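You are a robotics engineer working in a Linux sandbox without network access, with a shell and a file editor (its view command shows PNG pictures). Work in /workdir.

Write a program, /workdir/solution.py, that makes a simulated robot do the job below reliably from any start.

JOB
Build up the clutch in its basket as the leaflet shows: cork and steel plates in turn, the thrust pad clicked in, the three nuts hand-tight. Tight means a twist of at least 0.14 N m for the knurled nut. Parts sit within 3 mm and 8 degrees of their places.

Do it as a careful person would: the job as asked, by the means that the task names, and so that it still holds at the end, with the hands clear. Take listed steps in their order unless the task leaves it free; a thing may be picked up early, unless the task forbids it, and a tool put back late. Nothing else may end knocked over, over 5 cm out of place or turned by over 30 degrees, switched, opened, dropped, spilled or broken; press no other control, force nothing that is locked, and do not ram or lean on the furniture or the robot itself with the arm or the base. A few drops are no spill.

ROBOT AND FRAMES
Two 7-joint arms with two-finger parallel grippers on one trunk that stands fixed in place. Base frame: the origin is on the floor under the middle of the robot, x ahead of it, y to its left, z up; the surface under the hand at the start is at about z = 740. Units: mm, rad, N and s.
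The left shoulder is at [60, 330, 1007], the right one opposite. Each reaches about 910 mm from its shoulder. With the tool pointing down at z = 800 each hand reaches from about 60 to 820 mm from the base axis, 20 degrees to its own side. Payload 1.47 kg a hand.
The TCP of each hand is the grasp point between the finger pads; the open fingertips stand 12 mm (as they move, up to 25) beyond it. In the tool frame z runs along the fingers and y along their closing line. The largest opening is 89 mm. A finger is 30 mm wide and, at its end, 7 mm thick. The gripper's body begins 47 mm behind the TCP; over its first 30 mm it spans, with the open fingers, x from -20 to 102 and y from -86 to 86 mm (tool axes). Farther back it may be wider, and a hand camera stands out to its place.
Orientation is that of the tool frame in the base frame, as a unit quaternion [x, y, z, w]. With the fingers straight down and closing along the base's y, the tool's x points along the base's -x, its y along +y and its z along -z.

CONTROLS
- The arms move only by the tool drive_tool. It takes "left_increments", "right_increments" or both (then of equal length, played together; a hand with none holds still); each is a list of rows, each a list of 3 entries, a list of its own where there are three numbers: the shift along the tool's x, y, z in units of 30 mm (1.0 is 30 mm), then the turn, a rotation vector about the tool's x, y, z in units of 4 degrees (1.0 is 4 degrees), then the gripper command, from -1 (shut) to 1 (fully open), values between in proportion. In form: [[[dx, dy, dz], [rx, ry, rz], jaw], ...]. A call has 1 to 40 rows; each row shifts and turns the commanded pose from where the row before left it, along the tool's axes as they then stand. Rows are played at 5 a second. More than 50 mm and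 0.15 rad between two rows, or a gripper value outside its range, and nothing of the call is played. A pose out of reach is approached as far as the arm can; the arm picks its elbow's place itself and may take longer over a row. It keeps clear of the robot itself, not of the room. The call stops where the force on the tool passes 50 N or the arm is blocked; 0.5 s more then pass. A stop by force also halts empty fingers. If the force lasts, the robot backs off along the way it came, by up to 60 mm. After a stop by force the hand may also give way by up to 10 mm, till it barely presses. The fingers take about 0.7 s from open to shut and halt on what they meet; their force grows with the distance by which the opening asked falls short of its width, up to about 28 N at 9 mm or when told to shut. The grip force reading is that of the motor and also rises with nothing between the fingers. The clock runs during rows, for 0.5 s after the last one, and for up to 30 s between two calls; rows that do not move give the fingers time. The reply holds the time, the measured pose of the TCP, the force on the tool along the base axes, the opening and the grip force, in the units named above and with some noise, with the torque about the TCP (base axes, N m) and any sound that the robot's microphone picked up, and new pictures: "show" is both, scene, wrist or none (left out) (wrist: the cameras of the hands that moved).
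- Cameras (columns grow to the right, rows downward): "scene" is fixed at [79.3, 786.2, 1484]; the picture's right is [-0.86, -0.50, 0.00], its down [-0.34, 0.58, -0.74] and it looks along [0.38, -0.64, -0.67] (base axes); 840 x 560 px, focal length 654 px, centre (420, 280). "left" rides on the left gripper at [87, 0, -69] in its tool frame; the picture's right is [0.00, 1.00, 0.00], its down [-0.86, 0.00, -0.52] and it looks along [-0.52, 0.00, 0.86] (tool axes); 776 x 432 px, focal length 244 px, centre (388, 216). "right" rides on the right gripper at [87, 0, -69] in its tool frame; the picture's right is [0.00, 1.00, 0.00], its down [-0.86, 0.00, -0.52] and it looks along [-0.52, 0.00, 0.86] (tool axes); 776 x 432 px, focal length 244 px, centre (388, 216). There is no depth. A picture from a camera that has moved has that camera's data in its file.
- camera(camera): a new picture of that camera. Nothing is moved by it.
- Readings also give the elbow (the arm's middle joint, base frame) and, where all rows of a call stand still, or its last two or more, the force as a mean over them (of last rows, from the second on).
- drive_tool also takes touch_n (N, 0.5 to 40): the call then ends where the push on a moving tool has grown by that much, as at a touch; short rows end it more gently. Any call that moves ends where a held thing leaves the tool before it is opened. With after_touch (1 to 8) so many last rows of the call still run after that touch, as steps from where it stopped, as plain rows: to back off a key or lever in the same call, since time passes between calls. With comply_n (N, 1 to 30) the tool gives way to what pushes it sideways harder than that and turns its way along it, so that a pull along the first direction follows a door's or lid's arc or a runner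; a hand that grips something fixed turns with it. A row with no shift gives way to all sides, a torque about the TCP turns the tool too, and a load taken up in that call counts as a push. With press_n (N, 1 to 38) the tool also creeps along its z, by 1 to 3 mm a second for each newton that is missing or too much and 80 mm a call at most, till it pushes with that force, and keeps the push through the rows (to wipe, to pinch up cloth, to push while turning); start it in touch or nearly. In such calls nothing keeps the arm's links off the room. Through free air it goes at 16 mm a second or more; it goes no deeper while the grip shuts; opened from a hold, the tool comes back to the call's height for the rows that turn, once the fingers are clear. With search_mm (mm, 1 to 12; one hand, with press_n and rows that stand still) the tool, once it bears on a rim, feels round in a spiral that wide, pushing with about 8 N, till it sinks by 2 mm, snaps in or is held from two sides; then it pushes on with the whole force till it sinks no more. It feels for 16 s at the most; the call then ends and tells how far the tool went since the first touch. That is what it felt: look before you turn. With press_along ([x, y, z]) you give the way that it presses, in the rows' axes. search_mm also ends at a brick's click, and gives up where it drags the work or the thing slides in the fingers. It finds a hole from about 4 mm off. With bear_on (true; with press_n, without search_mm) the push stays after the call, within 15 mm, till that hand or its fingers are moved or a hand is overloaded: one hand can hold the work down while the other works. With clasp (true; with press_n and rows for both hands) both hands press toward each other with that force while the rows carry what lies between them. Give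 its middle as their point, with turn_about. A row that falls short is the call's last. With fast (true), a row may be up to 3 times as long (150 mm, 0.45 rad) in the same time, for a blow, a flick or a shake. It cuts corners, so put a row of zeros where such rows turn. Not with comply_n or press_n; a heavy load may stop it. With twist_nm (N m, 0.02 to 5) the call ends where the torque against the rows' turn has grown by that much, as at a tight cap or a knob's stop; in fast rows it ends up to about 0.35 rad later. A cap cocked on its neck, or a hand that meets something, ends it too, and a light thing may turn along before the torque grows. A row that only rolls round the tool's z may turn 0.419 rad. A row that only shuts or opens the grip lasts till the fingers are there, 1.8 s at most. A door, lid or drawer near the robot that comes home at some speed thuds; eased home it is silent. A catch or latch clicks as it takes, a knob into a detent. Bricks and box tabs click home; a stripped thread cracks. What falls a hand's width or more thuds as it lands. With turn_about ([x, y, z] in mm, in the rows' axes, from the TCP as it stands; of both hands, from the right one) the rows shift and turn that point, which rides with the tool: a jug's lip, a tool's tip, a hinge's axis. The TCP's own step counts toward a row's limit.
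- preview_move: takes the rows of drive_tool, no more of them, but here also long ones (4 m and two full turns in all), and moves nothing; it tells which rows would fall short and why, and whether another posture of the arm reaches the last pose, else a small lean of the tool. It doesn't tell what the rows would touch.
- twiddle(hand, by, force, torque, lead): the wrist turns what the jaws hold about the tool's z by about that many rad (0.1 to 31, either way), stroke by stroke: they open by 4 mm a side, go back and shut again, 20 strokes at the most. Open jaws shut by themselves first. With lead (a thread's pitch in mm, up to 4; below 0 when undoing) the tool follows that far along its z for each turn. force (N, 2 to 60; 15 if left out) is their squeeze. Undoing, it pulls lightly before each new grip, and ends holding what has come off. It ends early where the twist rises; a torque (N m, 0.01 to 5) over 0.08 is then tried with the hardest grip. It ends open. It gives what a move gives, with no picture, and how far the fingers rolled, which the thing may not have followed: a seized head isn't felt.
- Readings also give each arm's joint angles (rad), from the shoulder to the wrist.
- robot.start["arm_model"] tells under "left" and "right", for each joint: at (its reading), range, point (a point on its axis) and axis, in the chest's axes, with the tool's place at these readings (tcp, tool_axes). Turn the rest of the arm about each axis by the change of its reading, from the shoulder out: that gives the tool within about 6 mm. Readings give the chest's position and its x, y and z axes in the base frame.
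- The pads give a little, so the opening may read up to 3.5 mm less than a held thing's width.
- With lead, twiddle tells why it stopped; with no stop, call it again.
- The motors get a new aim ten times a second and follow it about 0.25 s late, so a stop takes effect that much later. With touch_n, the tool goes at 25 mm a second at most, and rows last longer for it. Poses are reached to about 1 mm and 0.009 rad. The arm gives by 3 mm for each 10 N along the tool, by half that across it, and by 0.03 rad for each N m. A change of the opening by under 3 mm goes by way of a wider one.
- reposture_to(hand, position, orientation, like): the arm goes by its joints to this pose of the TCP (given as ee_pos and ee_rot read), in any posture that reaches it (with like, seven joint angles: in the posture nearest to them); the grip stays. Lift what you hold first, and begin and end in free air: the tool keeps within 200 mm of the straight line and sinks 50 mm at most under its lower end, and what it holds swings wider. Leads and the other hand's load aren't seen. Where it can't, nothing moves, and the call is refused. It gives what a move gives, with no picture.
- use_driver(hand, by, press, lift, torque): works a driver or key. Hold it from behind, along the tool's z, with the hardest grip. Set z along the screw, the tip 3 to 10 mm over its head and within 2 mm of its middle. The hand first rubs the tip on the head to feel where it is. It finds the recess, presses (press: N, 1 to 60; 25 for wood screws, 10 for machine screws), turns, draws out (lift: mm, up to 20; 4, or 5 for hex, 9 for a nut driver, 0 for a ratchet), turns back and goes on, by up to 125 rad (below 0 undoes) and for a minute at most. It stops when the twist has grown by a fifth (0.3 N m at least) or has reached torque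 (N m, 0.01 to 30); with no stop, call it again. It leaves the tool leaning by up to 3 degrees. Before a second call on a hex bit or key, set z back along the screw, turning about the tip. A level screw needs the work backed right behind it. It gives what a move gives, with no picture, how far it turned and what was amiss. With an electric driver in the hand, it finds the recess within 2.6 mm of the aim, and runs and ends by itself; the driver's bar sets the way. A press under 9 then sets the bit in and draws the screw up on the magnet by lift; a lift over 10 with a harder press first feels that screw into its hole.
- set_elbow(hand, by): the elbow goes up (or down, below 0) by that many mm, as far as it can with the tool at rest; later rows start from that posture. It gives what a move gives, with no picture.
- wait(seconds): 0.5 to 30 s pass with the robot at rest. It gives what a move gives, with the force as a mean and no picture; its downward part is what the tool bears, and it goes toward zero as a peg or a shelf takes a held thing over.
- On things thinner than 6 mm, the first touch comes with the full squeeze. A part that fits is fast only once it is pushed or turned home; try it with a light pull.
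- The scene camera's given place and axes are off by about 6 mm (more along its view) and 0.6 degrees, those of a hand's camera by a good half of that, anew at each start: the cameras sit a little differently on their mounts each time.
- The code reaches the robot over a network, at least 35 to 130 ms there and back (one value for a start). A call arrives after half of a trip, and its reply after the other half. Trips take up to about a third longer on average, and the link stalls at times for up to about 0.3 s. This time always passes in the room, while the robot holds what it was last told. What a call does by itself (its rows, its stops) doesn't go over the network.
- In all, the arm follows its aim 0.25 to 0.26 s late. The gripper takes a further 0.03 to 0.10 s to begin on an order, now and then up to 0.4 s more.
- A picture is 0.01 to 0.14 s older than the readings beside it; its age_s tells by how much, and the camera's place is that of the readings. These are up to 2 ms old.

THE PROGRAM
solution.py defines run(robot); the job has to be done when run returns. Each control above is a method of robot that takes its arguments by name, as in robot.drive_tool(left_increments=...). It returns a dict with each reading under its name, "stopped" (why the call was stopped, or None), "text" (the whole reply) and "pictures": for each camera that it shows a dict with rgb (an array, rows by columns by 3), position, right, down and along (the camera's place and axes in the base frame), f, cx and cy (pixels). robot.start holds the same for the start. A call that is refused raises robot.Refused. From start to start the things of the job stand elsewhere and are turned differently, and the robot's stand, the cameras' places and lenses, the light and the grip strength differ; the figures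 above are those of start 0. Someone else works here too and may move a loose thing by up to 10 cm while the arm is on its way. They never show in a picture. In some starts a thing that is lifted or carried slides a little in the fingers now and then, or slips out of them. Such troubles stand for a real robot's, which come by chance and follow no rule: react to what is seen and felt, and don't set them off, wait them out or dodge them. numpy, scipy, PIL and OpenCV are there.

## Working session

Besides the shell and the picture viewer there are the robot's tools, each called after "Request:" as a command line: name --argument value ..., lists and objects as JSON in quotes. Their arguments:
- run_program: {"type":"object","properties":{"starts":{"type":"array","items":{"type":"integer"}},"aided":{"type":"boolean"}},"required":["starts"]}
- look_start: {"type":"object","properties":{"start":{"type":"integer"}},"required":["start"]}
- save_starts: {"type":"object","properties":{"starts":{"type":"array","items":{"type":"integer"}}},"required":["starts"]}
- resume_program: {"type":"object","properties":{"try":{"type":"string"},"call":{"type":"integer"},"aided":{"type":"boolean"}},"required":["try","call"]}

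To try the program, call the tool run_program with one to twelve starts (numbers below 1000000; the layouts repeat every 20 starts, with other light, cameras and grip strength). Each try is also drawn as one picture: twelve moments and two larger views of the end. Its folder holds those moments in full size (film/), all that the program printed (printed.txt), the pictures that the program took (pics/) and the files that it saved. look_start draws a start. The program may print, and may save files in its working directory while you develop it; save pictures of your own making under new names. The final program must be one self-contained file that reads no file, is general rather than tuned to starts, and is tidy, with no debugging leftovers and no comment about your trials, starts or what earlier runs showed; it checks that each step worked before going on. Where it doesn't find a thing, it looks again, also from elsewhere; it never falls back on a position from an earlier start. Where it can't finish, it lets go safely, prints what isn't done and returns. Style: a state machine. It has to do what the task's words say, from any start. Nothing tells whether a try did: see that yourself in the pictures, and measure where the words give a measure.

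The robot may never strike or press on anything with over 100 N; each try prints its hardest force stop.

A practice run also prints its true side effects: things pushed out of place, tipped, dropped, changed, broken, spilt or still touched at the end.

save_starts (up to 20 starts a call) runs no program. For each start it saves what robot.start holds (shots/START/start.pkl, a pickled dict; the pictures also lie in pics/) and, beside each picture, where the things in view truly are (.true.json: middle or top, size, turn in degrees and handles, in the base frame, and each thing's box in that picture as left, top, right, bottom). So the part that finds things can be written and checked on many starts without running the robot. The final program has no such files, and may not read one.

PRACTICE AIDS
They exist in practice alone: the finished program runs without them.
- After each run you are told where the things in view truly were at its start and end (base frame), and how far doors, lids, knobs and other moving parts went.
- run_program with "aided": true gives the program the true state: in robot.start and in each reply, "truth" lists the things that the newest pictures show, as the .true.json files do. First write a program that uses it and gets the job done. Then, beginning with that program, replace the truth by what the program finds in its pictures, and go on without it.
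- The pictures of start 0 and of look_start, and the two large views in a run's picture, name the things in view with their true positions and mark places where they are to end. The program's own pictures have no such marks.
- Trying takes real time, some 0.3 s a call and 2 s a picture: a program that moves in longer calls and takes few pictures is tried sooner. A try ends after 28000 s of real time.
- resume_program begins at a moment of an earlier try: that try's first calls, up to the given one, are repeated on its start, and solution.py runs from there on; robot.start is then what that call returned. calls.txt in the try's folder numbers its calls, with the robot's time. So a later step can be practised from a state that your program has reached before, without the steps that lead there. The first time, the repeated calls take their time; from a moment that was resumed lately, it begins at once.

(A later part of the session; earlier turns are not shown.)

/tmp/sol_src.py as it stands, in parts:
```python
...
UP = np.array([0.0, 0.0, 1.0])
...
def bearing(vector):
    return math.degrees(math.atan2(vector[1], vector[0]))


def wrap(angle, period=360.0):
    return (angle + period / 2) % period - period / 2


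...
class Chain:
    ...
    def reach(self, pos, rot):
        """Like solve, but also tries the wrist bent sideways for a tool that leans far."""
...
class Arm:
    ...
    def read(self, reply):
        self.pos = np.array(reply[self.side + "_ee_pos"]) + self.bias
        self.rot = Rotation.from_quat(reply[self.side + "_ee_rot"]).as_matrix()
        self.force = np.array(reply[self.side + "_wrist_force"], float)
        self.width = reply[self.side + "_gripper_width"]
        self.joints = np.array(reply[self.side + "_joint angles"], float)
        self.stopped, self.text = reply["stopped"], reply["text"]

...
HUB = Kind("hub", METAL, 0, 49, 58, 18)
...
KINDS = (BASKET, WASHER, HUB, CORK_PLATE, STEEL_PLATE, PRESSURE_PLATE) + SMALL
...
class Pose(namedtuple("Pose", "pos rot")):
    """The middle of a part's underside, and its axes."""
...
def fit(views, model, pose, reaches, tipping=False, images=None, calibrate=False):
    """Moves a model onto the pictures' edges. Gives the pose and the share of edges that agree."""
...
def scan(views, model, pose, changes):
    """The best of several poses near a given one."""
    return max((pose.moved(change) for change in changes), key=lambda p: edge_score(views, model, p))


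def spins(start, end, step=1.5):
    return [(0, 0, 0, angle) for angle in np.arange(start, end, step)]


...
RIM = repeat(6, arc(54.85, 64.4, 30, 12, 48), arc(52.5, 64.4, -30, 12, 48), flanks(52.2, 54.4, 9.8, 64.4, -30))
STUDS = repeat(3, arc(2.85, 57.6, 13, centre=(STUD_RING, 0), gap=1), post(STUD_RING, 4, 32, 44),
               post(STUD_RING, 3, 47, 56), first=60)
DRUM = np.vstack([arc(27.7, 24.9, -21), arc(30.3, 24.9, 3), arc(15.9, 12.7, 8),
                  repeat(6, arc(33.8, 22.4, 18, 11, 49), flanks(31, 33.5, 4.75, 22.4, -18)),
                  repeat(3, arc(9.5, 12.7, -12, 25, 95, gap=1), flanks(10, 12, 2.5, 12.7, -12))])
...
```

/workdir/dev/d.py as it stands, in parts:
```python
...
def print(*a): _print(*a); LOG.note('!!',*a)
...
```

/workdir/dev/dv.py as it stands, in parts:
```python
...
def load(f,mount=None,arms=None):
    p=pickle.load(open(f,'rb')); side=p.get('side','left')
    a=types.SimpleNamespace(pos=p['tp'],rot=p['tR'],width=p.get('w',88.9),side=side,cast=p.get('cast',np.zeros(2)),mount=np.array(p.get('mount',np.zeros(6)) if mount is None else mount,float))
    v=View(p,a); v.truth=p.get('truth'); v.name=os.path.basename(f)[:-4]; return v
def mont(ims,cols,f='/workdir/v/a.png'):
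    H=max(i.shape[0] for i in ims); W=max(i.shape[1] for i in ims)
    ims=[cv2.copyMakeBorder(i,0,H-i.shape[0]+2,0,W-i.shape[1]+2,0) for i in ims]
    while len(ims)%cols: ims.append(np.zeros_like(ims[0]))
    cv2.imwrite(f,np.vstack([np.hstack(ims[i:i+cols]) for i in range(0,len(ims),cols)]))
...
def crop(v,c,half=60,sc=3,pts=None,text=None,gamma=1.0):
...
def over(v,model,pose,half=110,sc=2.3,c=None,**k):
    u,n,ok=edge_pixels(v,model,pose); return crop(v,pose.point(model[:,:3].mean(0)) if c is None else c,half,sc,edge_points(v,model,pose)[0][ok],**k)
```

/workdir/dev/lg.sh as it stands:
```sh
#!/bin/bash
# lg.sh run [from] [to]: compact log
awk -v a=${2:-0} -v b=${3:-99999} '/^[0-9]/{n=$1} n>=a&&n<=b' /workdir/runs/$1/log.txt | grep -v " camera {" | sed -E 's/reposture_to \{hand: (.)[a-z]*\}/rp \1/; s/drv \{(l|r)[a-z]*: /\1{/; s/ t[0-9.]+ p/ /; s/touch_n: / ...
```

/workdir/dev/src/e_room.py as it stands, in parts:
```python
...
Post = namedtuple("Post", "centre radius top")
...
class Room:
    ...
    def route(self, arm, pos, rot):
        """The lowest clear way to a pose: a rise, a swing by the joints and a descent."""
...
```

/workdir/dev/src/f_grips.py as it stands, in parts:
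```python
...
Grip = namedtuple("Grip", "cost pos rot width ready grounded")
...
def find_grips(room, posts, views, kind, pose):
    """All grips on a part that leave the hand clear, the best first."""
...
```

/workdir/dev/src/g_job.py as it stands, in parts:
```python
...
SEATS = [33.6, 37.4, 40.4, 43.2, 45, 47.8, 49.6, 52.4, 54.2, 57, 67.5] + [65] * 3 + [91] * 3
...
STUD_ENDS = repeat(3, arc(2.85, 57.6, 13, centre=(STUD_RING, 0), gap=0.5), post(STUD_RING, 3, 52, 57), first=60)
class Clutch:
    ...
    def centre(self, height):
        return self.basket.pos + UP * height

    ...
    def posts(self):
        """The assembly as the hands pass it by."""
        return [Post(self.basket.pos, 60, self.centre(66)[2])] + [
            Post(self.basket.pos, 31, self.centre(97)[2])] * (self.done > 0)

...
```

```bash
cd /workdir/dev; cat >> dv.py <<'E'
class _Up(pickle.Unpickler):
    def persistent_load(s,i):
        if i=='robot' or i=='view': return None
        if i[0]=='pose': return Pose(np.array(i[1]),np.array(i[2]))
        if i[0]=='post': return Post(np.array(i[1]),i[2],i[3])
        if i[0]=='grip': return Grip(i[1],np.array(i[2]),np.array(i[3]),i[4],i[5],i[6])
        if i[0]=='K': return [k for k in KINDS if k.name==i[1:]][0]
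        return globals()[i[1:]]
def state(pat): return _Up(open(sorted(glob.glob('/workdir/runs/'+pat))[0],'rb')).load()
def vs(run,*ns): return [load(f'/workdir/runs/{run}/v{n:04d}.pkl') for n in ns]
E
ls ../runs/021_start21/st0*approach* | head -3; cat > t.py <<'E'
from dv import *
j=state('021_start21/st012*_approach.pk'); a=j.left
for g in find_grips(j.room,j.room.posts(j.part),[],HUB,j.pose)[:14]:
    J=a.chain.reach(g.pos,g.rot); J2=a.chain.reach(g.pos+UP*30,g.rot)
    print('%.1f'%g.cost,g.ready,g.pos,'%.0f'%bearing(-g.rot[:,0]),J,J2 is not None,[j.room.route(a,g.pos+UP*r,g.rot) is not None for r in (30,50,75,100)])
print(a.chain.limits)
E
python3 t.py;  W=200 ./lg.sh 021_start21 110 135 | cut -c1-150
```

```text
../runs/021_start21/st0084_approach.pk
../runs/021_start21/st0125_approach.pk
../runs/021_start21/st0152_approach.pk
0.0 True [244.79 157.46 781.94] -146 None False [False, True, True, True]
0.0 True [244.79 157.46 781.94] 34 None False [False, True, True, True]
0.0 True [244.79 157.46 781.94] -86 None False [False, True, True, True]
0.0 True [244.79 157.46 781.94] 94 None False [False, True, True, True]
0.0 True [244.79 157.46 781.94] -26 None False [False, True, True, True]
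0.0 True [244.79 157.46 781.94] 154 None False [False, True, True, True]
0.0 True [244.79 157.46 781.94] 34 None False [False, True, True, True]
0.0 True [244.79 157.46 781.94] -146 None False [False, True, True, True]
0.0 True [244.79 157.46 781.94] 94 None False [False, True, True, True]
0.0 True [244.79 157.46 781.94] -86 None False [False, True, True, True]
0.0 True [244.79 157.46 781.94] 154 None False [False, True, True, True]
0.0 True [244.79 157.46 781.94] -26 None False [False, True, True, True]
23.0 False [248.11 159.69 781.52] -146 [ 0.64 -0.26  0.    2.94  0.37  0.57  0.9 ] True [True, True, True, True]
23.0 False [241.46 155.24 781.52] -146 None False [False, False, True, True]
[[-3.05  3.05]
 [-2.02  2.06]
 [-3.05  3.05]
 [-0.05  3.16]
 [-3.05  3.05]
 [-1.66  3.11]
 [-3.05  3.05]]
110 l{3} [450.5,120.8,810.3] [157.2,0.0,0.4] f[0.4,-0.3,-0.8] w49.3
111 l{2} [450.5,120.8,816.6] [157.2,0.0,0.4] f[-1.0,0.2,-0.6] w49.3
112 l{5} [449.9,121.2,889.4] [157.0,0.0,0.4] f[0.2,0.2,-1.2] w49.3
# == inspect step 0 
113 l{1} [450.2,121.1,889.7] [157.0,0.0,0.4] f[0.0,0.8,-0.5] w89.0
114 rp l [432.5,87.5,887.9] [-118.2,0.2,0.0] f[0.8,-0.3,-0.6] w89.0
116 rp l [467.4,151.3,888.5] [61.8,0.2,0.0] f[-0.7,-0.5,-0.8] w89.0
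# follow True [449.8, 119.6, 752.4] yaw 30.0 tilt 0.0 None
# == choose step 1 
# == examine step 1 
118 l{1} [467.3,151.1,888.5] [61.8,0.2,0.0] f[-0.6,0.7,-0.4] w89.0
119 rp l [282.8,171.9,860.3] [18.5,-0.2,-0.1] f[-1.1,-0.1,0.1] w89.0
120 l{1} [283.6,172.5,832.9] [18.6,0.0,0.0] f[0.4,0.0,-0.6] w89.0
122 rp l [240.8,169.4,840.1] [138.3,-15.0,-0.2] f[0.3,0.0,-0.1] w89.0
124 rp l [244.0,126.8,834.0] [-101.3,0.2,-0.1] f[-0.3,0.5,-0.1] w89.0
# measure_large hub [244.8, 157.5, 751.7] yaw 93.8 tilt 0.0 0.76
# == approach step 1 
126 l{1} [244.9,127.6,858.9] [-101.4,0.1,-0.1] f[-0.3,-0.7,-0.1] w89.0
127 rp l [248.1,159.8,860.2] [-146.1,-11.9,0.2] f[0.4,-0.7,0.7] w89.0
128 l{2} [245.8,160.3,810.3] [-146.2,-12.0,0.0] f[1.0,0.5,-0.9] w89.0
# == grasp step 1 cost 23.0 ready False grounded False
130 l{1} [246.3,159.9,810.5] [-146.1,-12.1,0.0] f[0.6,-1.2,0.4] w80.7
131 l{3,T3.0} [247.4,159.9,797.5] [-146.1,-12.1,0.0] f[0.0,0.0,0.9] w80.7
132 l{1} [247.0,160.2,797.4] [-146.1,-12.1,0.0] f[0.2,0.5,0.4] w80.7
133 l{4,T3.0} [247.6,160.2,780.7] [-146.1,-12.1,-0.1] f[-0.6,-1.0,-0.2] w80.7
134 l{1} [247.6,160.2,780.8] [-146.1,-12.0,0.1] f[-0.1,0.0,0.8] w80.7
135 l{2} [247.7,160.2,780.9] [-146.2,-12.1,0.0] f[0.2,0.0,0.0] w68.0
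# grasp-pic
```

```bash
cd /workdir/dev; for s in 24 39 22; do echo "--- $s"; grep -E "twiddle|== (screw_on|reach_nut|inspect step 1[456])|nut_height|!!|measure_small nut" ../runs/021_start$s/log.txt | awk '/measure_small nut/{f=1} f' | head -$([ $s = 22 ] && echo 8 || echo 32) | sed -E 's/twiddle \{[^}]*\}/tw/; s/ypr\[[^]]*\]//; s/the fingers rolled//; s/the twist at the wrist rose to the torque asked for/TIGHT/' | cut -c1-210; done
```

```text
--- 24
# measure_small nut [306.7, -35.0, 739.9] yaw 0.0 tilt 0.0
# == screw_on step 14 call 1115 
1116 tw t1598.0 p[552.6,191.9,871.8]  f[0.6,0.2,-1.0] w28.2 | fingers rolled: 18.675 | strokes: 7
1121 tw t1676.4 p[553.0,192.0,868.9]  f[-0.2,-1.0,0.4] w28.2 | fingers rolled: 18.151 | strokes: 8 | stopped: it turns too hard, or the strokes slip, at about 0.18 N m
1126 tw t1753.1 p[553.1,192.4,868.1]  f[0.8,-0.1,-0.8] w28.2 | fingers rolled: 9.844 | strokes: 7
1131 tw t1794.7 p[553.0,191.6,868.5]  f[0.8,0.0,0.6] w29.0 | fingers rolled: 3.718 | strokes: 5 | stopped: TIGHT
1134 tw t1872.9 p[553.3,190.9,869.7]  f[0.1,0.4,0.2] w28.5 | fingers rolled: 5.847 | strokes: 10 | stopped: TIGHT
# == inspect step 14 call 1138 
# nut_height 83.67
# measure_small nut [464.2, 69.2, 751.9] yaw 0.0 tilt 0.0
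# == screw_on step 15 call 1168 
1169 tw t1970.5 p[533.4,161.4,870.3]  f[0.4,0.3,-0.2] w28.0 | fingers rolled: 18.5 | strokes: 7
1174 tw t2041.2 p[533.1,161.4,865.8]  f[-0.6,0.2,0.5] w28.5 | fingers rolled: 18.85 | strokes: 7
1179 tw t2111.1 p[533.5,162.3,866.4]  f[-0.1,-0.4,1.4] w27.9 | fingers rolled: 8.395 | strokes: 8 | stopped: TIGHT
1184 tw t2151.3 p[533.3,162.1,866.4]  f[-0.5,0.4,-0.3] w28.8 | fingers rolled: 3.368 | strokes: 5 | stopped: TIGHT
# == inspect step 15 call 1188 
# nut_height 84.3
# measure_small nut [663.9, 100.3, 739.9] yaw 0.0 tilt 0.0
# measure_small nut [567.0, 500.5, 751.9] yaw 0.0 tilt 0.0
# == screw_on step 16 call 1256 
1257 tw t2304.4 p[569.1,159.3,868.5]  f[-0.2,0.8,-0.2] w29.0 | fingers rolled: 18.326 | strokes: 7
1260 tw t2373.4 p[569.3,160.4,868.8]  f[0.2,0.1,-0.5] w28.5 | fingers rolled: 19.373 | strokes: 7
1263 tw t2446.3 p[568.8,159.3,869.9]  f[-0.3,-0.6,0.7] w28.8 | fingers rolled: 18.85 | strokes: 7
1266 tw t2515.2 p[569.5,160.0,869.8]  f[0.0,-0.1,0.5] w28.8 | fingers rolled: 18.675 | strokes: 7
1269 tw t2579.5 p[569.1,158.9,870.0]  f[-0.4,0.7,-0.4] w28.8 | fingers rolled: 15.708 | strokes: 6
1274 tw t2645.8 p[570.5,159.9,868.6]  f[-0.3,0.3,-0.3] w28.9 | fingers rolled: 15.708 | strokes: 6
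1279 tw t2716.3 p[569.8,159.7,869.0]  f[-0.4,0.9,0.3] w28.9 | fingers rolled: 18.85 | strokes: 7
1284 tw t2786.2 p[569.2,160.1,870.3]  f[0.5,-0.1,-0.5] w28.4 | fingers rolled: 18.85 | strokes: 7
# !! Trouble: the nut does not come tight
# == reach_nut step 16 call 1298 
# nut_height 84.23
# == screw_on step 16 call 1303 
--- 39
# measure_small nut [271.9, -29.3, 739.7] yaw 0.0 tilt 0.0
# measure_small nut [363.8, -117.9, 751.7] yaw 0.0 tilt 0.0
# == screw_on step 14 call 844 
845 tw t1151.7 p[501.4,89.7,869.0]  f[-0.6,-0.5,0.3] w28.5 | fingers rolled: 18.5 | strokes: 7
850 tw t1222.7 p[501.3,90.5,866.3]  f[-0.1,0.2,0.2] w28.4 | fingers rolled: 18.85 | strokes: 7
855 tw t1248.7 p[501.5,90.2,866.1]  f[0.7,0.1,0.5] w28.4 | fingers rolled: 0.663 | strokes: 2 | stopped: TIGHT
858 tw t1262.7 p[501.6,90.5,866.1]  f[0.2,1.5,0.4] w28.4 | fingers rolled: 0.367 | strokes: 2 | stopped: TIGHT
# == inspect step 14 call 862 
# nut_height 84.6
# measure_small nut [621.9, 2.6, 739.7] yaw 0.0 tilt 0.0
# == screw_on step 15 call 903 
904 tw t1388.2 p[482.0,59.3,865.8]  f[0.4,0.1,0.3] w28.2 | fingers rolled: 18.5 | strokes: 7
909 tw t1458.5 p[482.1,59.4,867.9]  f[0.5,0.5,0.2] w28.2 | fingers rolled: 18.85 | strokes: 7
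914 tw t1529.1 p[481.1,59.5,869.2]  f[0.4,0.3,0.5] w28.2 | fingers rolled: 18.85 | strokes: 7
919 tw t1599.8 p[482.5,59.3,869.5]  f[0.2,-0.8,0.4] w28.2 | fingers rolled: 18.85 | strokes: 7
924 tw t1670.6 p[483.1,58.9,869.6]  f[0.0,-0.7,-0.3] w28.2 | fingers rolled: 18.85 | strokes: 7
928 tw t1739.8 p[482.8,59.2,869.4]  f[-0.4,0.7,-0.1] w28.2 | fingers rolled: 18.85 | strokes: 7
933 tw t1810.5 p[482.1,58.3,869.6]  f[0.7,-0.1,-0.8] w28.2 | fingers rolled: 18.85 | strokes: 7
938 tw t1881.1 p[481.6,59.6,869.2]  f[-0.1,-0.1,0.0] w28.2 | fingers rolled: 18.85 | strokes: 7
# !! Trouble: the nut does not come tight
# == reach_nut step 15 call 952 
# nut_height 85.63
# == screw_on step 15 call 960 
961 tw t1966.3 p[483.0,58.7,869.1]  f[0.2,0.5,0.0] w28.7 | fingers rolled: 20.246 | strokes: 7
966 tw t2035.9 p[483.1,57.6,869.5]  f[-0.3,1.4,1.2] w28.7 | fingers rolled: 15.708 | strokes: 6
970 tw t2106.1 p[483.4,60.7,869.8]  f[0.1,0.9,-0.2] w28.7 | fingers rolled: 18.675 | strokes: 7
975 tw t2177.5 p[482.0,58.7,870.9]  f[0.1,-0.1,-0.5] w28.0 | fingers rolled: 18.85 | strokes: 7
980 tw t2252.9 p[482.7,57.5,869.0]  f[0.1,-0.6,-0.5] w27.7 | fingers rolled: 18.5 | strokes: 7
985 tw t2323.0 p[482.3,59.2,869.2]  f[0.4,-0.1,0.1] w28.5 | fingers rolled: 19.373 | strokes: 7
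988 tw t2391.5 p[484.1,59.4,869.7]  f[1.2,0.2,0.4] w28.5 | fingers rolled: 18.675 | strokes: 7
992 tw t2466.1 p[483.2,58.6,869.0]  f[0.0,-0.3,0.6] w28.5 | fingers rolled: 18.85 | strokes: 7
# !! Trouble: the nut does not come tight
--- 22
# measure_small nut [470.0, 68.9, 752.0] yaw 0.0 tilt 0.0
# == screw_on step 14 call 734 
735 tw t1073.8 p[549.6,190.6,870.9]  f[-0.4,0.4,-0.1] w28.7 | fingers rolled: 18.5 | strokes: 7
738 tw t1153.8 p[550.4,190.7,867.2]  f[0.4,0.5,-0.3] w28.7 | fingers rolled: 18.151 | strokes: 8 | stopped: it turns too hard, or the strokes slip, at about 0.17 N m
743 tw t1176.4 p[550.9,191.5,867.4]  f[0.2,-0.5,-0.2] w28.7 | fingers rolled: 0.209 | strokes: 2 | stopped: TIGHT
748 tw t1190.6 p[551.0,191.6,867.3]  f[0.3,-0.1,0.1] w28.7 | fingers rolled: 0.035 | strokes: 2 | stopped: TIGHT
# == inspect step 14 call 752 
# nut_height 84.1
```

```bash
cd /workdir/dev; ls ../runs/021_start39/v09[4-5]* ../runs/021_start39/v08[2-4]* | xargs -n1 basename | tr '\n' ' '; W=150 ./lg.sh 021_start39 900 913; cat > t.py <<'E'
from dv import *
fs=sorted(glob.glob('/workdir/runs/021_start39/v09[4-5]*'))[:3]
V=[load(f) for f in fs]
ims=[crop(v,[490,68,842],55,3.3) for v in V]
fs=sorted(glob.glob('/workdir/runs/021_start39/v08[1-3]*'))
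ims+=[crop(load(f),[363.8,-117.9,757],28,6.5) for f in fs[1:4]]
mont(ims,3)
E
python3 t.py
```

```text
v0820.pkl v0822.pkl v0824.pkl v0826.pkl v0836.pkl v0841.pkl v0948.pkl v0950.pkl v0952.pkl 900 l{2,T4} [483.0,58.0,878.7] [143.6,0.1,0.0] f[0.2,0.6,0.5] w18.3 | stopped in row 2 (left hand): TOUCH
901 l{2,T6} [483.2,57.1,878.3] [143.6,0.3,0.0] f[-0.6,-0.1,1.4] w18.3 | stopped in row 2 (left hand): TOUCH
902 l{2,press_n: 10,,search_mm: 3} [481.4,57.8,865.7] [144.1,0.8,-0.1] f[1.3,1.1,6.8] w18.3 | the left tool went since the first touch: [-1.9, -0.4, -
903 rp l [481.7,58.5,866.1] [144.3,0.9,-0.1] f[1.1,0.5,0.6] w18.3
# == screw_on step 15 
904 twiddle {hand: left,by: 25,force: 15,torque: 0.2,lead: 1} [482.0,59.3,865.8] [-15.7,-0.5,0.1] f[0.4,0.1,0.3] w28.2 | fingers rolled: 18.5 | stroke
905 rp l [482.0,59.3,865.8] [-15.7,-0.5,0.1] f[-0.1,0.2,0.1] w28.2
906 l{1} [483.3,59.0,867.0] [-15.7,0.0,-0.2] f[-0.9,-0.1,0.0] w28.2
907 l{1} [482.3,58.4,866.7] [-15.7,0.0,-0.1] f[0.3,0.5,0.1] w28.2
908 l{1} [482.5,58.5,866.8] [-15.7,0.0,-0.1] f[0.0,-0.6,0.3] w28.2
909 twiddle {hand: left,by: 25,force: 15,torque: 0.2,lead: 1} [482.1,59.4,867.9] [-16.2,-0.3,-0.5] f[0.5,0.5,0.2] w28.2 | fingers rolled: 18.85 | stro
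910 rp l [482.1,59.4,867.9] [-16.2,-0.3,-0.5] f[-0.4,-0.1,-0.1] w28.2
911 l{1} [482.0,59.1,868.0] [-16.2,0.0,-0.1] f[-0.2,0.2,0.4] w28.2
912 l{1} [483.5,58.0,868.1] [-16.2,-0.1,-0.2] f[0.3,0.0,0.0] w28.2
913 l{1} [483.3,58.2,868.0] [-16.2,0.0,-0.1] f[0.3,-0.3,0.0] w28.2
```

View /workdir/v/a.png

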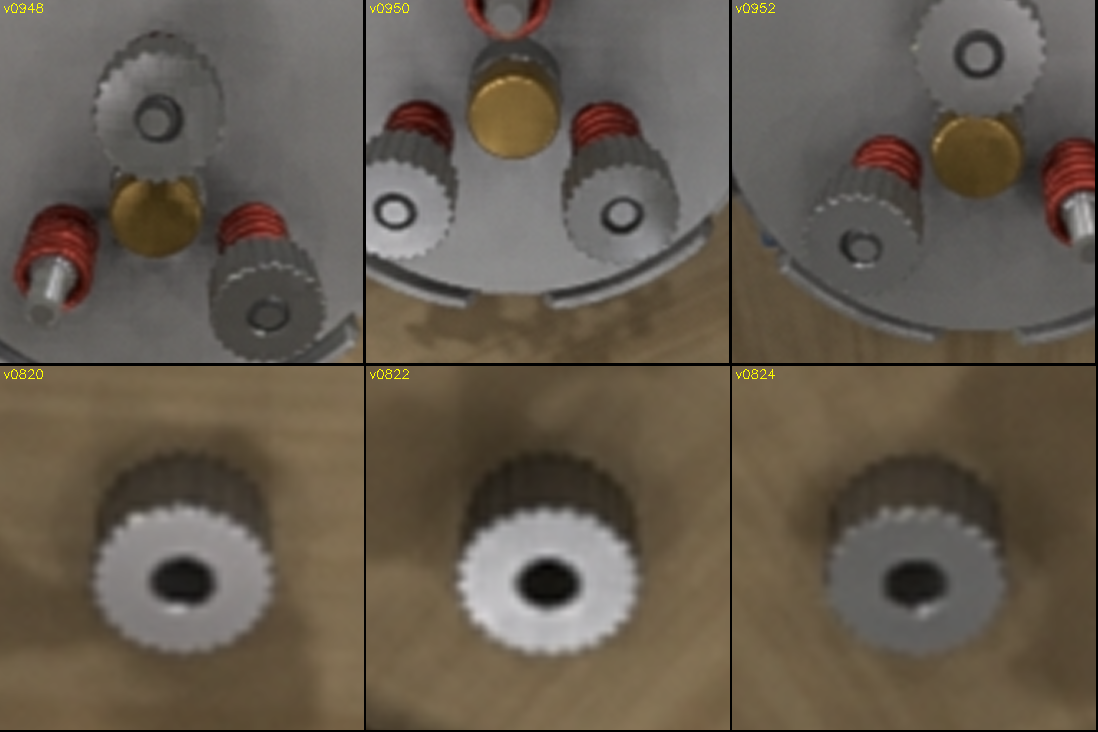

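```bash
cd /workdir/dev; python3 - <<'E'
import re
for s in (22,30,31,35,24,39):
    L=open(f'../runs/021_start{s}/log.txt').read().split('\n'); out=''; last=None;n=0
    for l in L:
        m=re.search(r' p\[([\d.]+),([\d.-]+),([\d.]+)\]',l)
        if '== screw_on' in l:
            n+=1
            if n>3: break
            out+='\n  start z%.1f:'%last[2]
        if 'twiddle' in l:
            r=re.search(r'rolled: ([\d.]+) \| strokes: (\d+)',l); out+=' [%.1f>%s %.1f/%s%s]'%(last[2],m[3],float(r[1]),r[2],' T' if 'rose' in l else ' S'+l.split('about')[-1][:5] if 'slip' in l else '')
        if 'nut_height' in l: out+=' h'+l.split()[-1]
        if m: last=[float(x) for x in m.groups()]
    print(s,out)
E
grep -h "twiddle" ../runs/021_start*/log.txt | sed -E 's/.*strokes: [0-9]+//; s/[0-9.]+ N m/X/' | sort | uniq -c; grep -h "grip_force" -r ../runs/021_start24/printed.txt | head -2; for s in 22 24 30 31 35 39; do grep -B12 -m3 "== screw_on" ../runs/021_start$s/log.txt | grep -E "search_mm" | sed -E 's/.*(p\[[^]]*\]).*first touch: (\[[^]]*\]).*/'$s' \1 \2/'; done
```

```text
22 
  start z873.2: [873.2>870.9 18.5/7] [871.4>867.2 18.2/8 S 0.17] [867.4>867.4 0.2/2 T] [867.3>867.3 0.0/2 T] h84.1
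  start z874.1: [874.1>871.3 18.5/7] [871.2>868.4 19.0/7] [868.3>868.0 0.6/3 T] [868.0>868.2 0.0/2 T] h84.78
  start z873.6: [873.6>870.8 18.5/7] [871.0>868.1 19.4/7] [867.8>868.5 0.5/2 T] [868.3>868.5 0.4/2 T] h84.94
30 
  start z873.1: [873.1>871.1 18.7/7] [871.4>868.1 18.2/8 S 0.17] [868.2>868.2 0.0/2 T] [867.3>867.9 0.0/2 T] h84.63
  start z874.1: [874.1>871.9 19.0/7] [872.3>868.7 18.9/7] [868.5>868.6 1.0/2 T] [868.3>868.7 6.3/10 T] h83.88
  start z873.3: [873.3>871.0 18.9/7] [871.0>867.7 18.9/7] [867.9>867.9 1.0/2 T] [867.9>869.5 7.8/9 T] h84.05
31 
  start z874.0: [874.0>870.4 18.3/7] [870.1>866.7 18.2/8 S 0.16] [866.7>867.4 0.7/2 T] [867.2>866.3 9.2/9 T] h83.59
  start z873.3: [873.3>869.7 18.3/7] [870.0>868.5 18.9/7] [868.9>869.0 3.2/4 T] [869.1>869.1 0.8/2 T] h84.62
  start z872.9: [872.9>870.1 18.3/7] [870.4>868.4 18.9/7] [868.5>868.8 8.2/9] [868.3>868.5 3.0/5 T] [868.8>868.9 0.4/2 T] h84.73
35 
  start z873.6: [873.6>870.0 18.3/7] [870.4>865.1 18.3/8 S 0.17] [866.8>867.0 0.0/2 T] [866.9>867.3 0.0/2 T] h83.93
  start z873.6: [873.6>870.9 18.5/7] [871.2>867.3 18.9/7] [867.3>867.4 0.6/2 T] [866.7>866.9 0.0/2 T] h84.42
  start z872.9: [872.9>870.7 18.5/7] [870.4>868.1 18.9/7] [868.1>868.3 0.6/3 T] [868.3>868.3 0.0/2 T] h83.71
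24 
  start z874.0: [874.0>871.8 18.7/7] [871.8>868.9 18.2/8 S 0.18] [868.5>868.1 9.8/7] [868.6>868.5 3.7/5 T] [868.7>869.7 5.8/10 T] h83.67
  start z873.4: [873.4>870.3 18.5/7] [870.1>865.8 18.9/7] [866.9>866.4 8.4/8 T] [866.3>866.4 3.4/5 T] h84.3
  start z872.6: [872.6>868.5 18.3/7] [868.4>868.8 19.4/7] [868.9>869.9 18.9/7] [869.7>869.8 18.7/7] [869.9>870.0 15.7/6] [869.8>868.6 15.7/6] [868.4>869.0 18.9/7] [869.8>870.3 18.9/7] h84.23
39 
  start z873.1: [873.1>869.0 18.5/7] [869.0>866.3 18.9/7] [866.1>866.1 0.7/2 T] [866.1>866.1 0.4/2 T] h84.6
  start z866.1: [866.1>865.8 18.5/7] [866.8>867.9 18.9/7] [868.0>869.2 18.9/7] [869.8>869.5 18.9/7] [870.1>869.6 18.9/7] [869.9>869.4 18.9/7] [869.1>869.6 18.9/7] [869.7>869.2 18.9/7] h85.63
  start z868.6: [868.6>869.1 20.2/7] [870.2>869.5 15.7/6] [869.6>869.8 18.7/7] [869.2>870.9 18.9/7] [870.8>869.0 18.5/7] [869.1>869.2 19.4/7] [869.6>869.7 18.7/7] [869.7>869.0 18.9/7] h86.44
    160 
      5  | stopped: it turns too hard, or the strokes slip, at about X
      3  | stopped: the grip shut on nothing
      8  | stopped: the jaws are shut, and hold nothing
     30  | stopped: the twist at the wrist rose to the torque asked for
39 p[481.4,57.8,865.7] [-1.9, -0.4, -2.1]
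```

```bash
cd /workdir/dev; grep -E "follow|!!|== (inspect|tamp)|measure_large bas|calibrate " ../runs/021_start24/log.txt | cut -c1-120 | awk '{k=substr($0,1,14)} /== inspect/{st=$5; c=$7; next} /follow/{print st, c, $0} /bas|calib/{print}' | head -34
```

```text
# == calibrate step 0 call 36 
# calibrate True [1.19,0.85,1.77,0.04,-0.25,-0.05]
# calibrate True [-3.55,-1.45,-8.95,-0.22,-0.29,0.11]
# measure_large basket [550.5, 170.2, 752.2] yaw 29.8 tilt 0.0 0.64
0 116 # follow True [550.4, 170.3, 752.2] yaw 29.9 tilt 0.0 None
1 160 # follow True [550.5, 170.1, 752.2] yaw 29.8 tilt 0.0 [550.5, 169.8, 789.3] yaw 29.7 tilt 0.0
2 206 # follow False [550.5, 170.1, 752.2] yaw 29.8 tilt 0.0 [550.5, 169.8, 789.3] yaw 29.7 tilt 0.0
2 227 # follow False [550.5, 170.1, 752.2] yaw 29.8 tilt 0.0 [550.5, 169.8, 789.3] yaw 29.7 tilt 0.0
2 247 # follow False [550.5, 170.1, 752.2] yaw 29.8 tilt 0.0 [550.5, 169.8, 789.3] yaw 29.7 tilt 0.0
2 268 # follow False [550.5, 170.4, 752.2] yaw 29.4 tilt 0.0 [550.5, 169.8, 789.3] yaw 29.7 tilt 0.0
2 288 # follow True [550.3, 170.4, 752.2] yaw 29.2 tilt 0.0 [550.1, 170.6, 789.3] yaw 19.7 tilt 0.0
3 333 # follow True [550.4, 170.3, 752.2] yaw 28.9 tilt 0.0 [550.2, 170.3, 789.5] yaw 21.9 tilt 0.0
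4 369 # follow True [550.3, 170.1, 752.2] yaw 28.7 tilt 0.0 [550.0, 170.3, 789.3] yaw 21.9 tilt 0.0
5 411 # follow True [550.2, 170.2, 752.2] yaw 28.7 tilt 0.0 [550.1, 170.4, 789.6] yaw 22.2 tilt 0.0
6 452 # follow False [550.2, 170.2, 752.2] yaw 28.7 tilt 0.0 [550.1, 170.4, 789.6] yaw 22.2 tilt 0.0
6 471 # follow False [550.2, 170.2, 752.2] yaw 28.7 tilt 0.0 [550.1, 170.4, 789.6] yaw 22.2 tilt 0.0
6 489 # follow False [550.2, 170.2, 752.2] yaw 28.7 tilt 0.0 [550.1, 170.4, 789.6] yaw 22.2 tilt 0.0
6 508 # follow True [550.4, 170.3, 752.2] yaw 28.8 tilt 0.0 [550.2, 170.4, 789.2] yaw 21.5 tilt 0.0
7 576 # follow False [550.4, 170.3, 752.2] yaw 28.8 tilt 0.0 [550.2, 170.4, 789.2] yaw 21.5 tilt 0.0
7 594 # follow False [550.4, 170.3, 752.2] yaw 28.8 tilt 0.0 [550.2, 170.4, 789.2] yaw 21.5 tilt 0.0
7 612 # follow True [550.4, 170.3, 752.2] yaw 28.9 tilt 0.0 [550.3, 170.2, 789.1] yaw 24.0 tilt 0.0
8 650 # follow False [550.4, 170.3, 752.2] yaw 28.9 tilt 0.0 [550.3, 170.2, 789.1] yaw 24.0 tilt 0.0
8 668 # follow False [550.4, 170.3, 752.2] yaw 28.9 tilt 0.0 [550.3, 170.2, 789.1] yaw 24.0 tilt 0.0
8 688 # follow False [550.4, 170.3, 752.2] yaw 28.9 tilt 0.0 [550.3, 170.2, 789.1] yaw 24.0 tilt 0.0
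8 706 # follow False [550.4, 170.3, 752.2] yaw 28.9 tilt 0.0 [550.3, 170.2, 789.1] yaw 24.0 tilt 0.0
8 724 # follow True [550.3, 170.5, 752.2] yaw 29.3 tilt 0.0 [549.9, 170.5, 788.8] yaw 22.0 tilt 0.0
9 791 # follow False [550.2, 170.6, 752.2] yaw 29.1 tilt 0.0 [549.9, 170.5, 788.8] yaw 22.0 tilt 0.0
9 809 # follow False [550.3, 170.4, 752.2] yaw 29.0 tilt 0.0 [549.9, 170.5, 788.8] yaw 22.0 tilt 0.0
9 828 # follow False [550.5, 170.5, 752.2] yaw 29.0 tilt 0.0 [549.9, 170.5, 788.8] yaw 22.0 tilt 0.0
9 846 # follow True [551.3, 170.7, 752.2] yaw 29.1 tilt 0.0 [551.9, 170.5, 789.2] yaw 29.7 tilt 0.0
10 887 # follow True [551.7, 171.4, 752.2] yaw 29.2 tilt 0.0 [552.2, 171.8, 790.1] yaw 27.6 tilt 0.0
11 1012 # follow True [551.6, 171.7, 752.2] yaw 29.0 tilt 0.0 [552.6, 171.8, 789.6] yaw 29.4 tilt 0.0
12 1048 # follow True [551.6, 171.6, 752.2] yaw 29.1 tilt 0.0 [552.4, 171.5, 789.1] yaw 27.9 tilt 0.0
13 1084 # follow True [551.7, 171.6, 752.2] yaw 28.9 tilt 0.0 [551.9, 171.6, 789.0] yaw 27.8 tilt 0.0
```

```bash
cd /workdir/dev; cat > t.py <<'E'
from dv import *
import re
def insp(run):
    for f in sorted(glob.glob(f'/workdir/runs/{run}/st*_inspect.pk')):
        n=int(os.path.basename(f)[2:6]); j=_Up(open(f,'rb')).load()
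        ns=[m for m in range(n+1,n+9) if os.path.exists(f'/workdir/runs/{run}/v{m:04d}.pkl')][:2]
        yield n,j,vs(run,*ns)
from dv import _Up
if __name__=='__main__':
  for s in (20,22,24,27,28,30,31,35,36,39):
    o=[];h=[]
    for n,j,V in insp(f'021_start{s}'):
        c=j.clutch; b,sh=fit(V,RIM,c.basket,(3,2,1.5)); o.append(int(sh*100))
        if c.done>=1:
            e=STUD_ENDS if c.done>=9 else np.vstack([DRUM,STUDS]); g=Pose(c.centre(SEATS[1]),(c.hub or c.basket).rot)
            hub,s2=fit(V,e,scan(V,e,g,spins(-12,12.1,1)),(2,1.5)); h.append('%d/%.0f'%(s2*100,wrap(hub.yaw-b.yaw,60)))
    print(s,V[0].arm.mount,o[:14]); print('    ',' '.join(h[:16]))
  L=list(insp('021_start24')); ims=[]
  for k in (2,6):
    n,j,V=L[k]; ims+=[over(v,np.vstack([RIM]),j.clutch.basket,120,2.2) for v in V]
  mont(ims,2)
E
python3 t.py
```

```text
20 [ 3.55 -0.32 -2.55  0.28 -0.03 -0.08] [73, 65, 70, 66, 67, 61, 76, 64, 73, 76]
     67/0 70/0 69/0 70/0 66/0 68/0 70/0 70/0 73/0
22 [ 0.82 -3.6  -1.06 -0.09 -0.37  0.31] [72, 71, 69, 71, 69, 64, 70, 71, 69, 69, 70, 71, 72, 70]
     76/-0 75/-0 76/0 76/0 74/-0 74/-0 73/0 75/0 73/-0 68/-0 75/-1 64/-1 67/-1 61/-1 62/-1 59/2
24 [-3.55 -1.45 -8.95 -0.22 -0.29  0.11] [72, 72, 40, 43, 39, 46, 45, 45, 45, 45, 44, 41, 44, 46]
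     62/-0 34/-12 32/-6 32/-10 30/-9 32/-10 32/-7 31/-7 34/-6 37/-7 35/-6 37/-7 37/-7 33/-7 34/-7 34/-7
27 [-1.19  0.01  1.83 -0.1   0.16 -0.35] [92, 85, 89, 83, 88, 87, 73, 86, 90, 94]
     64/-0 66/0 63/1 65/1 68/1 66/1 63/1 62/1 59/1
28 [ -3.3   -1.72 -10.66   0.1   -0.14  -0.1 ] [74, 70, 73]
     71/-0 73/0
30 [ 3.47 -0.44  3.8   0.12  0.21 -0.21] [73, 71, 71, 72, 75, 76, 79, 74, 74, 73, 76, 73, 76, 73]
     72/0 72/0 71/1 69/-1 73/-1 71/-1 70/-1 70/-1 69/-1 63/-1 65/-1 63/-0 70/-1 57/-0 58/1 59/1
31 [ 2.5  -1.01 -0.24 -0.24  0.03  0.23] [67, 72, 66, 66, 67, 74, 75, 79, 71, 74, 71, 78, 79, 78]
     67/0 62/0 67/1 64/1 63/1 65/1 65/1 65/1 72/0 69/1 64/1 60/1 55/0 57/-1 53/3 61/3
35 [ 3.01 -2.03  3.98  0.11  0.24 -0.1 ] [65, 61, 67, 69, 71, 63, 67, 66, 59, 65, 68, 62, 70, 73]
     64/-0 66/0 69/-0 68/0 65/0 68/0 69/0 62/0 67/-1 70/-0 68/-0 65/-0 65/-0 64/-1 64/-1 59/-0
36 [ -1.12   4.2  -11.57   0.    -0.13  -0.46] [70, 67, 70, 74, 73, 71, 71]
     64/-0 65/-0 65/1 64/1 63/1 62/1
39 [ 2.6  -3.98 -3.1   0.03 -0.09 -0.12] [75, 77, 66, 85, 59, 73, 68, 83, 86, 72, 75, 72, 77, 66]
     69/0 63/-0 70/0 35/-4 69/1 68/1 70/1 70/1 73/1 75/1 62/1 68/1 63/1 56/2
```

View /workdir/v/a.png

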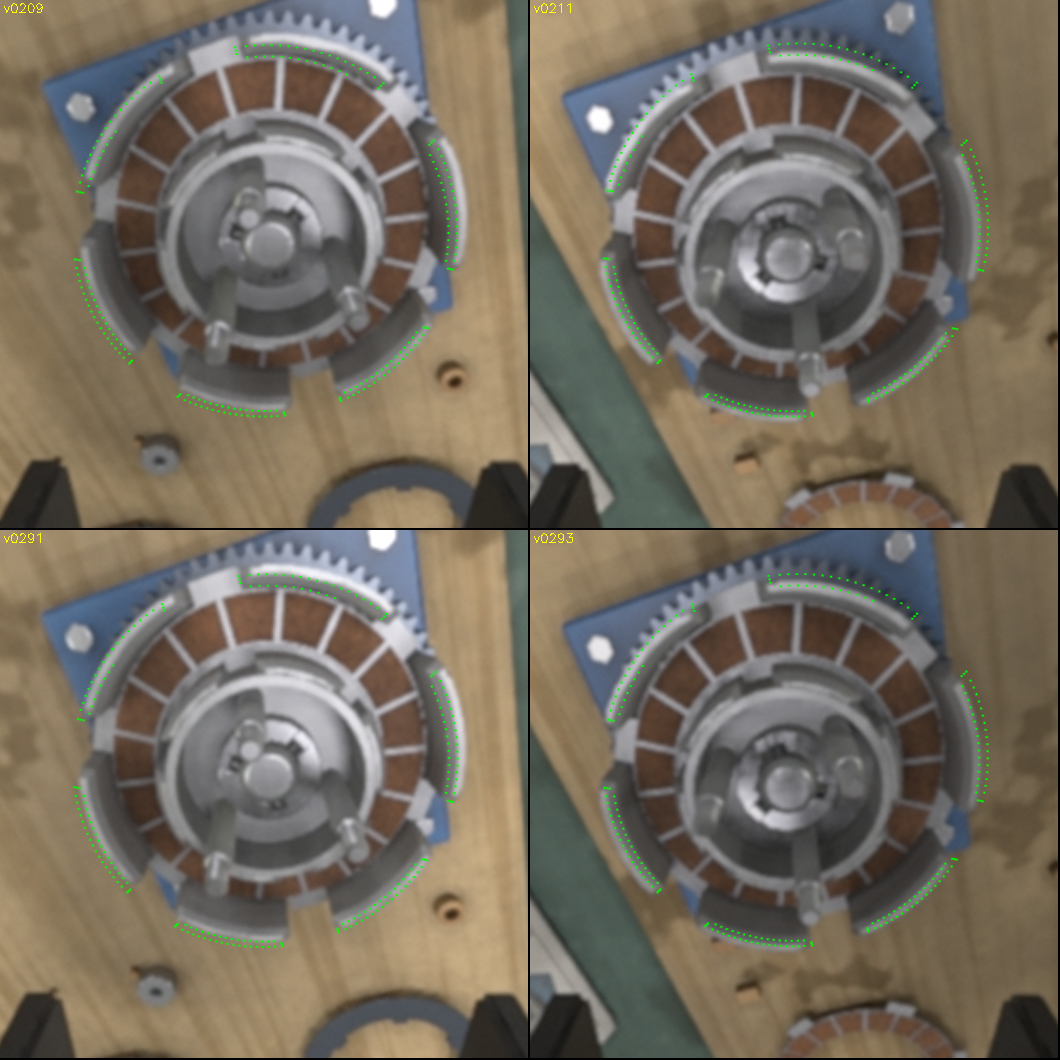

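```bash
cd /workdir/dev; W=150 ./lg.sh 021_start24 186 205 | sed 's/stopped in row . (left hand)://'; for s in 36 39 28; do echo "--- $s"; W=170 ./lg.sh 021_start$s | grep -B4 -A1 -m3 -E "left the tool|has slipped" | sed -E 's/stopped in row [0-9]+ \((left|right) hand\)://; s/; the commanded.*//' | grep -v "== recover" | cut -c1-150; done
```

```text
186 l{3} [459.1,360.7,822.2] [-90.0,0.0,0.2] f[-1.6,0.0,-0.8] w22.6
# == carry step 2 
187 l{3} [458.9,362.7,889.8] [-89.9,-0.1,0.1] f[-0.3,0.4,-0.3] w22.6
188 rp l [549.4,126.1,889.6] [-179.9,0.2,0.2] f[-0.4,0.5,-0.3] w22.6
189 l{1} [549.3,126.8,887.3] [-179.8,0.2,0.2] f[0.3,-0.1,-1.1] w22.6
# == sight_in step 2 
# measure_held cork plate [0.23,-0.38,-0.16] [-0.25,0.03,-0.06] 0.78
# == lower step 2 
191 l{1} [548.9,126.3,887.2] [179.8,-0.2,-0.2] f[-0.3,-1.0,0.1] w22.6
192 l{9,T3.0} [549.5,126.2,843.7] [179.8,-0.2,-0.2] f[-0.8,-0.6,-0.2] w22.6
193 l{1} [549.2,126.2,843.3] [179.7,-0.2,-0.2] f[-0.1,0.6,-0.5] w22.6
194 l{3} [549.3,126.2,843.3] [179.8,-0.1,-0.2] f[0.5,0.1,0.4] w29.8
195 l{2} [549.3,126.1,849.6] [179.8,-0.1,-0.2] f[-0.7,-0.2,0.7] w29.8
196 l{3} [549.6,125.6,889.5] [179.7,-0.1,-0.2] f[0.3,0.3,-0.4] w29.8
# == tamp step 2 
197 l{2} [551.8,169.3,889.9] [179.7,-0.1,-0.2] f[0.2,0.0,0.8] w72.0
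198 l{1} [550.4,170.8,889.0] [179.7,-0.1,-0.2] f[-0.1,0.4,-0.3] w72.0
199 l{16,T4} [549.7,171.2,819.2] [179.7,-0.1,-0.2] f[-0.4,-0.1,0.8] w71.8 | stopped in row 16 (left hand): TOUCH
200 l{40,press_n: 5,,} [549.8,172.2,819.2] [179.7,0.1,-0.1] f[0.8,-0.6,3.9] w72.7
201 rp l [549.9,172.4,819.2] [179.7,0.0,-0.3] f[-2.3,-1.1,0.7] w72.1
202 l{40,press_n: 5,,} [553.5,173.7,819.7] [179.3,0.3,-0.2] f[4.3,-0.3,1.7] w72.2
203 rp l [553.5,173.8,819.5] [179.2,0.3,-0.3] f[0.2,-1.2,0.4] w72.0
204 l{40,press_n: 5,,} [554.2,173.3,813.8] [179.3,0.3,0.0] f[-2.0,-1.5,5.6] w72.5
205 rp l [554.2,173.3,814.0] [179.3,0.2,0.0] f[-1.6,-3.4,2.3] w71.6
--- 36
166 l{1} [448.6,169.8,827.1] [159.6,0.7,-1.5] f[-0.3,0.3,-0.6] w42.0
167 l{1} [449.3,170.4,828.5] [159.6,0.7,-1.5] f[0.1,0.1,0.4] w42.0
168 l{1} [448.3,169.9,829.4] [159.6,0.7,-1.5] f[0.1,-0.1,-0.4] w42.0
169 l{1} [448.4,170.0,829.2] [159.6,0.7,-1.5] f[0.0,0.8,-0.6] w42.0
170 l{1} [450.4,170.1,831.4] [159.4,0.7,-1.5] f[-0.5,-0.6,3.6] w0.0 |  the held thing left the tool
# !! Trouble: the thrust washer has slipped out of the fingers
--
286 l{1} [276.6,-7.9,784.6] [-108.0,0.1,0.1] f[-0.2,0.6,0.2] w30.7
287 l{2} [276.6,-7.9,784.5] [-108.0,0.1,0.1] f[-0.8,0.3,-0.5] w17.2
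# grasp-pic
289 l{2} [276.8,-7.9,792.2] [-108.0,-0.1,0.1] f[-0.1,0.3,-0.1] w17.4
290 l{3} [276.9,-7.4,823.9] [-108.0,0.1,0.1] f[0.0,0.2,0.5] w0.1 |  the held thing left the tool
# !! Trouble: the steel plate has slipped out of the fingers
--- 39
540 l{1} [364.6,-110.8,794.5] [90.6,0.1,-0.1] f[0.2,0.5,-0.4] w29.6
541 l{2} [364.6,-110.7,794.3] [90.6,0.1,-0.1] f[-0.7,0.5,0.4] w16.8
# grasp-pic
543 l{2} [363.1,-110.8,802.9] [90.6,0.1,-0.1] f[-0.1,-0.5,0.2] w14.8
544 l{3} [364.8,-110.5,818.4] [90.6,0.2,-0.2] f[1.2,-0.3,1.0] w0.0 |  the held thing left the tool
# !! Trouble: the pressure plate has slipped out of the fingers
--- 28
256 l{2} [426.7,-107.4,783.1] [-108.1,0.0,-0.2] f[-0.3,-0.4,0.3] w17.1
# grasp-pic
258 l{2} [427.0,-107.7,791.1] [-108.1,0.0,-0.2] f[0.6,-0.2,0.1] w17.1
259 l{3} [426.6,-107.3,823.7] [-108.1,0.1,-0.1] f[0.2,-0.3,-0.5] w0.0
# !! Trouble: the steel plate has slipped out of the fingers
260 rp l [426.6,-107.3,823.3] [-108.1,0.0,-0.2] f[0.4,0.1,0.4] w0.0 | stopped (left hand): the held thing left the tool
261 l{1} [426.6,-107.3,823.3] [-108.1,0.0,-0.2] f[0.2,-0.5,0.0] w7.8
--
314 l{2} [425.5,-107.7,791.8] [-108.2,0.2,0.0] f[1.3,-0.1,-1.2] w17.2
315 l{3} [426.2,-107.2,824.1] [-108.2,0.2,0.0] f[0.5,-0.3,-1.2] w17.2
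# == carry step 3 
316 l{3} [425.0,-107.4,890.6] [-108.2,0.1,-0.1] f[0.4,-0.4,-0.8] w17.2
317 rp l [601.4,72.4,890.1] [-162.1,0.3,-0.2] f[-0.2,0.5,0.4] w0.0 | stopped (left hand): the held thing left the tool
# !! Trouble: the left arm was stopped on its way
```

```bash
cd /workdir/dev; python3 - <<'E'
import re,glob
import numpy as np
for d in sorted(glob.glob('../runs/021_*'))+sorted(glob.glob('../runs/020_*')):
    L=open(d+'/log.txt').read().split('\n'); n=0; out=[]; g=0; w0=None
    for l in L:
        m=re.match(r'(\d+) ',l)
        if m: n=int(m[1])
        if '== grasp ' in l: g+=1
        m=re.match(r'# measure_held ([a-z ]+) (\[.*?\]) (\[.*?\]) (.*)',l)
        if m:
            a,b=eval(m[2]),eval(m[3])
            if np.linalg.norm(a)>1.8 or np.linalg.norm(b)>2.5 or float(m[4])<0.5: out.append(f'{n}:{m[1][:6]}{np.round(a,1).tolist()}{np.round(b).astype(int).tolist()}{m[4]}'.replace(' ',''))
        if 'left the tool' in l: out.append(f'{n}:LEFT')
    print(d[8:],g,' '.join(out))
E
W=130 ./lg.sh 021_start36 96 169 | grep -vE "== (examine|approach|choose|recover)|find_parts" | awk '/== survey/{s=1} /measure_large/{s=0} !s' | sed -E 's/stopped in row [0-9]+ \((left|right) hand\)://' | cut -c1-120
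```

```text
021_start20 13 481:pressu[-0.6,-0.0,0.1][0,0,7]0.9
021_start21 14 
021_start22 20 503:pressu[0.1,-0.2,-0.0][0,0,7]0.85
021_start24 20 102:thrust[-1.5,-0.1,2.1][-1,-1,-1]0.89
021_start25 20 600:LEFT
021_start27 19 101:thrust[-1.6,0.4,1.8][0,0,0]0.94
021_start28 18 260:LEFT 317:LEFT 642:LEFT 784:LEFT
021_start30 23 
021_start31 27 492:pressu[-0.6,-0.0,-0.0][0,0,-8]0.87
021_start35 24 220:steel[-0.2,-0.1,1.7][3,0,0]0.98
021_start36 26 170:LEFT 290:LEFT 658:LEFT 715:corkp[2.0,-0.1,-0.3][0,0,-1]0.75 749:LEFT 988:corkp[1.8,-0.3,-0.8][-1,0,1]0.77
021_start39 24 349:corkp[1.2,-0.2,-0.5][0,1,0]0.26 544:LEFT
020_start22 5 
020_start5 11 155:thrust[-1.2,0.2,1.7][0,-1,0]0.94 338:LEFT
96 l{2} [507.9,269.2,788.1] [85.1,0.0,-0.2] f[-1.1,-0.2,5.7] w0.0
# grasp-pic
98 l{1,T3.0} [507.9,269.2,788.1] [85.1,0.0,-0.2] f[-1.6,-0.8,5.9] w0.0
99 l{3} [508.2,269.2,788.2] [85.1,0.0,-0.2] f[0.0,0.4,0.9] w49.3
100 l{2} [508.2,269.0,791.5] [85.1,0.0,-0.2] f[0.1,0.2,-0.3] w49.3
101 l{2} [508.3,269.4,815.2] [85.1,0.0,-0.2] f[-0.9,0.4,-0.5] w49.3
# !! Trouble: the thrust washer did not stay in the fingers
102 rp l [508.5,269.3,815.5] [85.1,0.0,-0.2] f[-0.1,-0.6,-0.2] w49.3
103 l{1} [508.4,269.3,815.4] [85.1,0.0,-0.2] f[0.1,0.6,0.4] w56.1
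104 l{6} [508.9,269.3,893.7] [85.1,0.0,-0.2] f[-0.1,-0.4,0.3] w56.1
# measure_large thrust washer [507.7, 269.9, 759.9] yaw 0.1 tilt 0.0 0.93
146 rp l [507.5,270.3,830.1] [-90.0,0.0,-0.2] f[0.0,-0.2,0.5] w88.8
147 l{1} [506.4,270.1,813.0] [-89.9,0.0,-0.2] f[-1.1,0.5,0.3] w88.8
# == grasp step 0 cost 0.0 ready True grounded False
149 l{1} [506.5,270.2,814.0] [-89.9,0.0,-0.2] f[-0.3,-0.2,0.3] w54.9
150 l{5,T3.0} [508.4,271.0,790.3] [-89.9,0.0,-0.2] f[-0.2,-0.2,-0.5] w54.9
151 l{1} [508.2,270.9,790.4] [-89.9,0.0,-0.2] f[0.1,-0.3,0.1] w54.9
152 l{1} [507.2,270.3,792.5] [-89.9,0.0,-0.2] f[0.2,0.1,0.0] w54.9
153 l{2,T3.0} [507.1,269.4,785.5] [-89.9,0.1,-0.2] f[0.5,0.3,-0.4] w54.9
154 l{1} [507.0,269.4,785.4] [-89.9,0.0,-0.2] f[0.6,-0.7,-0.6] w54.9
155 l{1} [507.0,269.6,784.4] [-89.9,0.0,-0.2] f[0.0,-0.2,0.5] w54.9
156 l{1} [508.2,270.0,784.6] [-89.9,0.0,-0.2] f[-0.8,-0.8,-0.2] w54.9
157 l{2} [508.3,269.8,785.6] [-89.9,0.0,-0.2] f[-0.1,-0.4,2.7] w42.0
# grasp-pic
159 l{2} [507.6,269.9,793.3] [-89.9,0.0,-0.2] f[-0.1,0.6,0.3] w42.0
160 l{3} [507.4,270.0,825.6] [-89.8,-0.1,-0.1] f[0.5,0.1,0.0] w42.0
# == carry step 0 
161 l{2} [507.5,270.5,863.6] [-89.9,0.0,-0.2] f[-0.2,1.4,-0.9] w42.0
162 rp l [448.9,170.7,887.9] [160.0,0.0,0.0] f[-1.0,0.5,0.2] w42.0
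# == sight_in step 0 
# measure_held thrust washer [-0.28,-0.14,1.33] [-1.01,-0.71,-0.51] 0.97
# == lower step 0 
164 l{1} [448.5,170.5,888.7] [159.6,0.7,-0.8] f[0.3,0.1,-0.2] w42.0
165 l{13,T3.0} [448.6,169.9,826.8] [159.6,0.7,-1.5] f[-0.6,-0.5,-0.4] w42.0
166 l{1} [448.6,169.8,827.1] [159.6,0.7,-1.5] f[-0.3,0.3,-0.6] w42.0
167 l{1} [449.3,170.4,828.5] [159.6,0.7,-1.5] f[0.1,0.1,0.4] w42.0
168 l{1} [448.3,169.9,829.4] [159.6,0.7,-1.5] f[0.1,-0.1,-0.4] w42.0
169 l{1} [448.4,170.0,829.2] [159.6,0.7,-1.5] f[0.0,0.8,-0.6] w42.0
```

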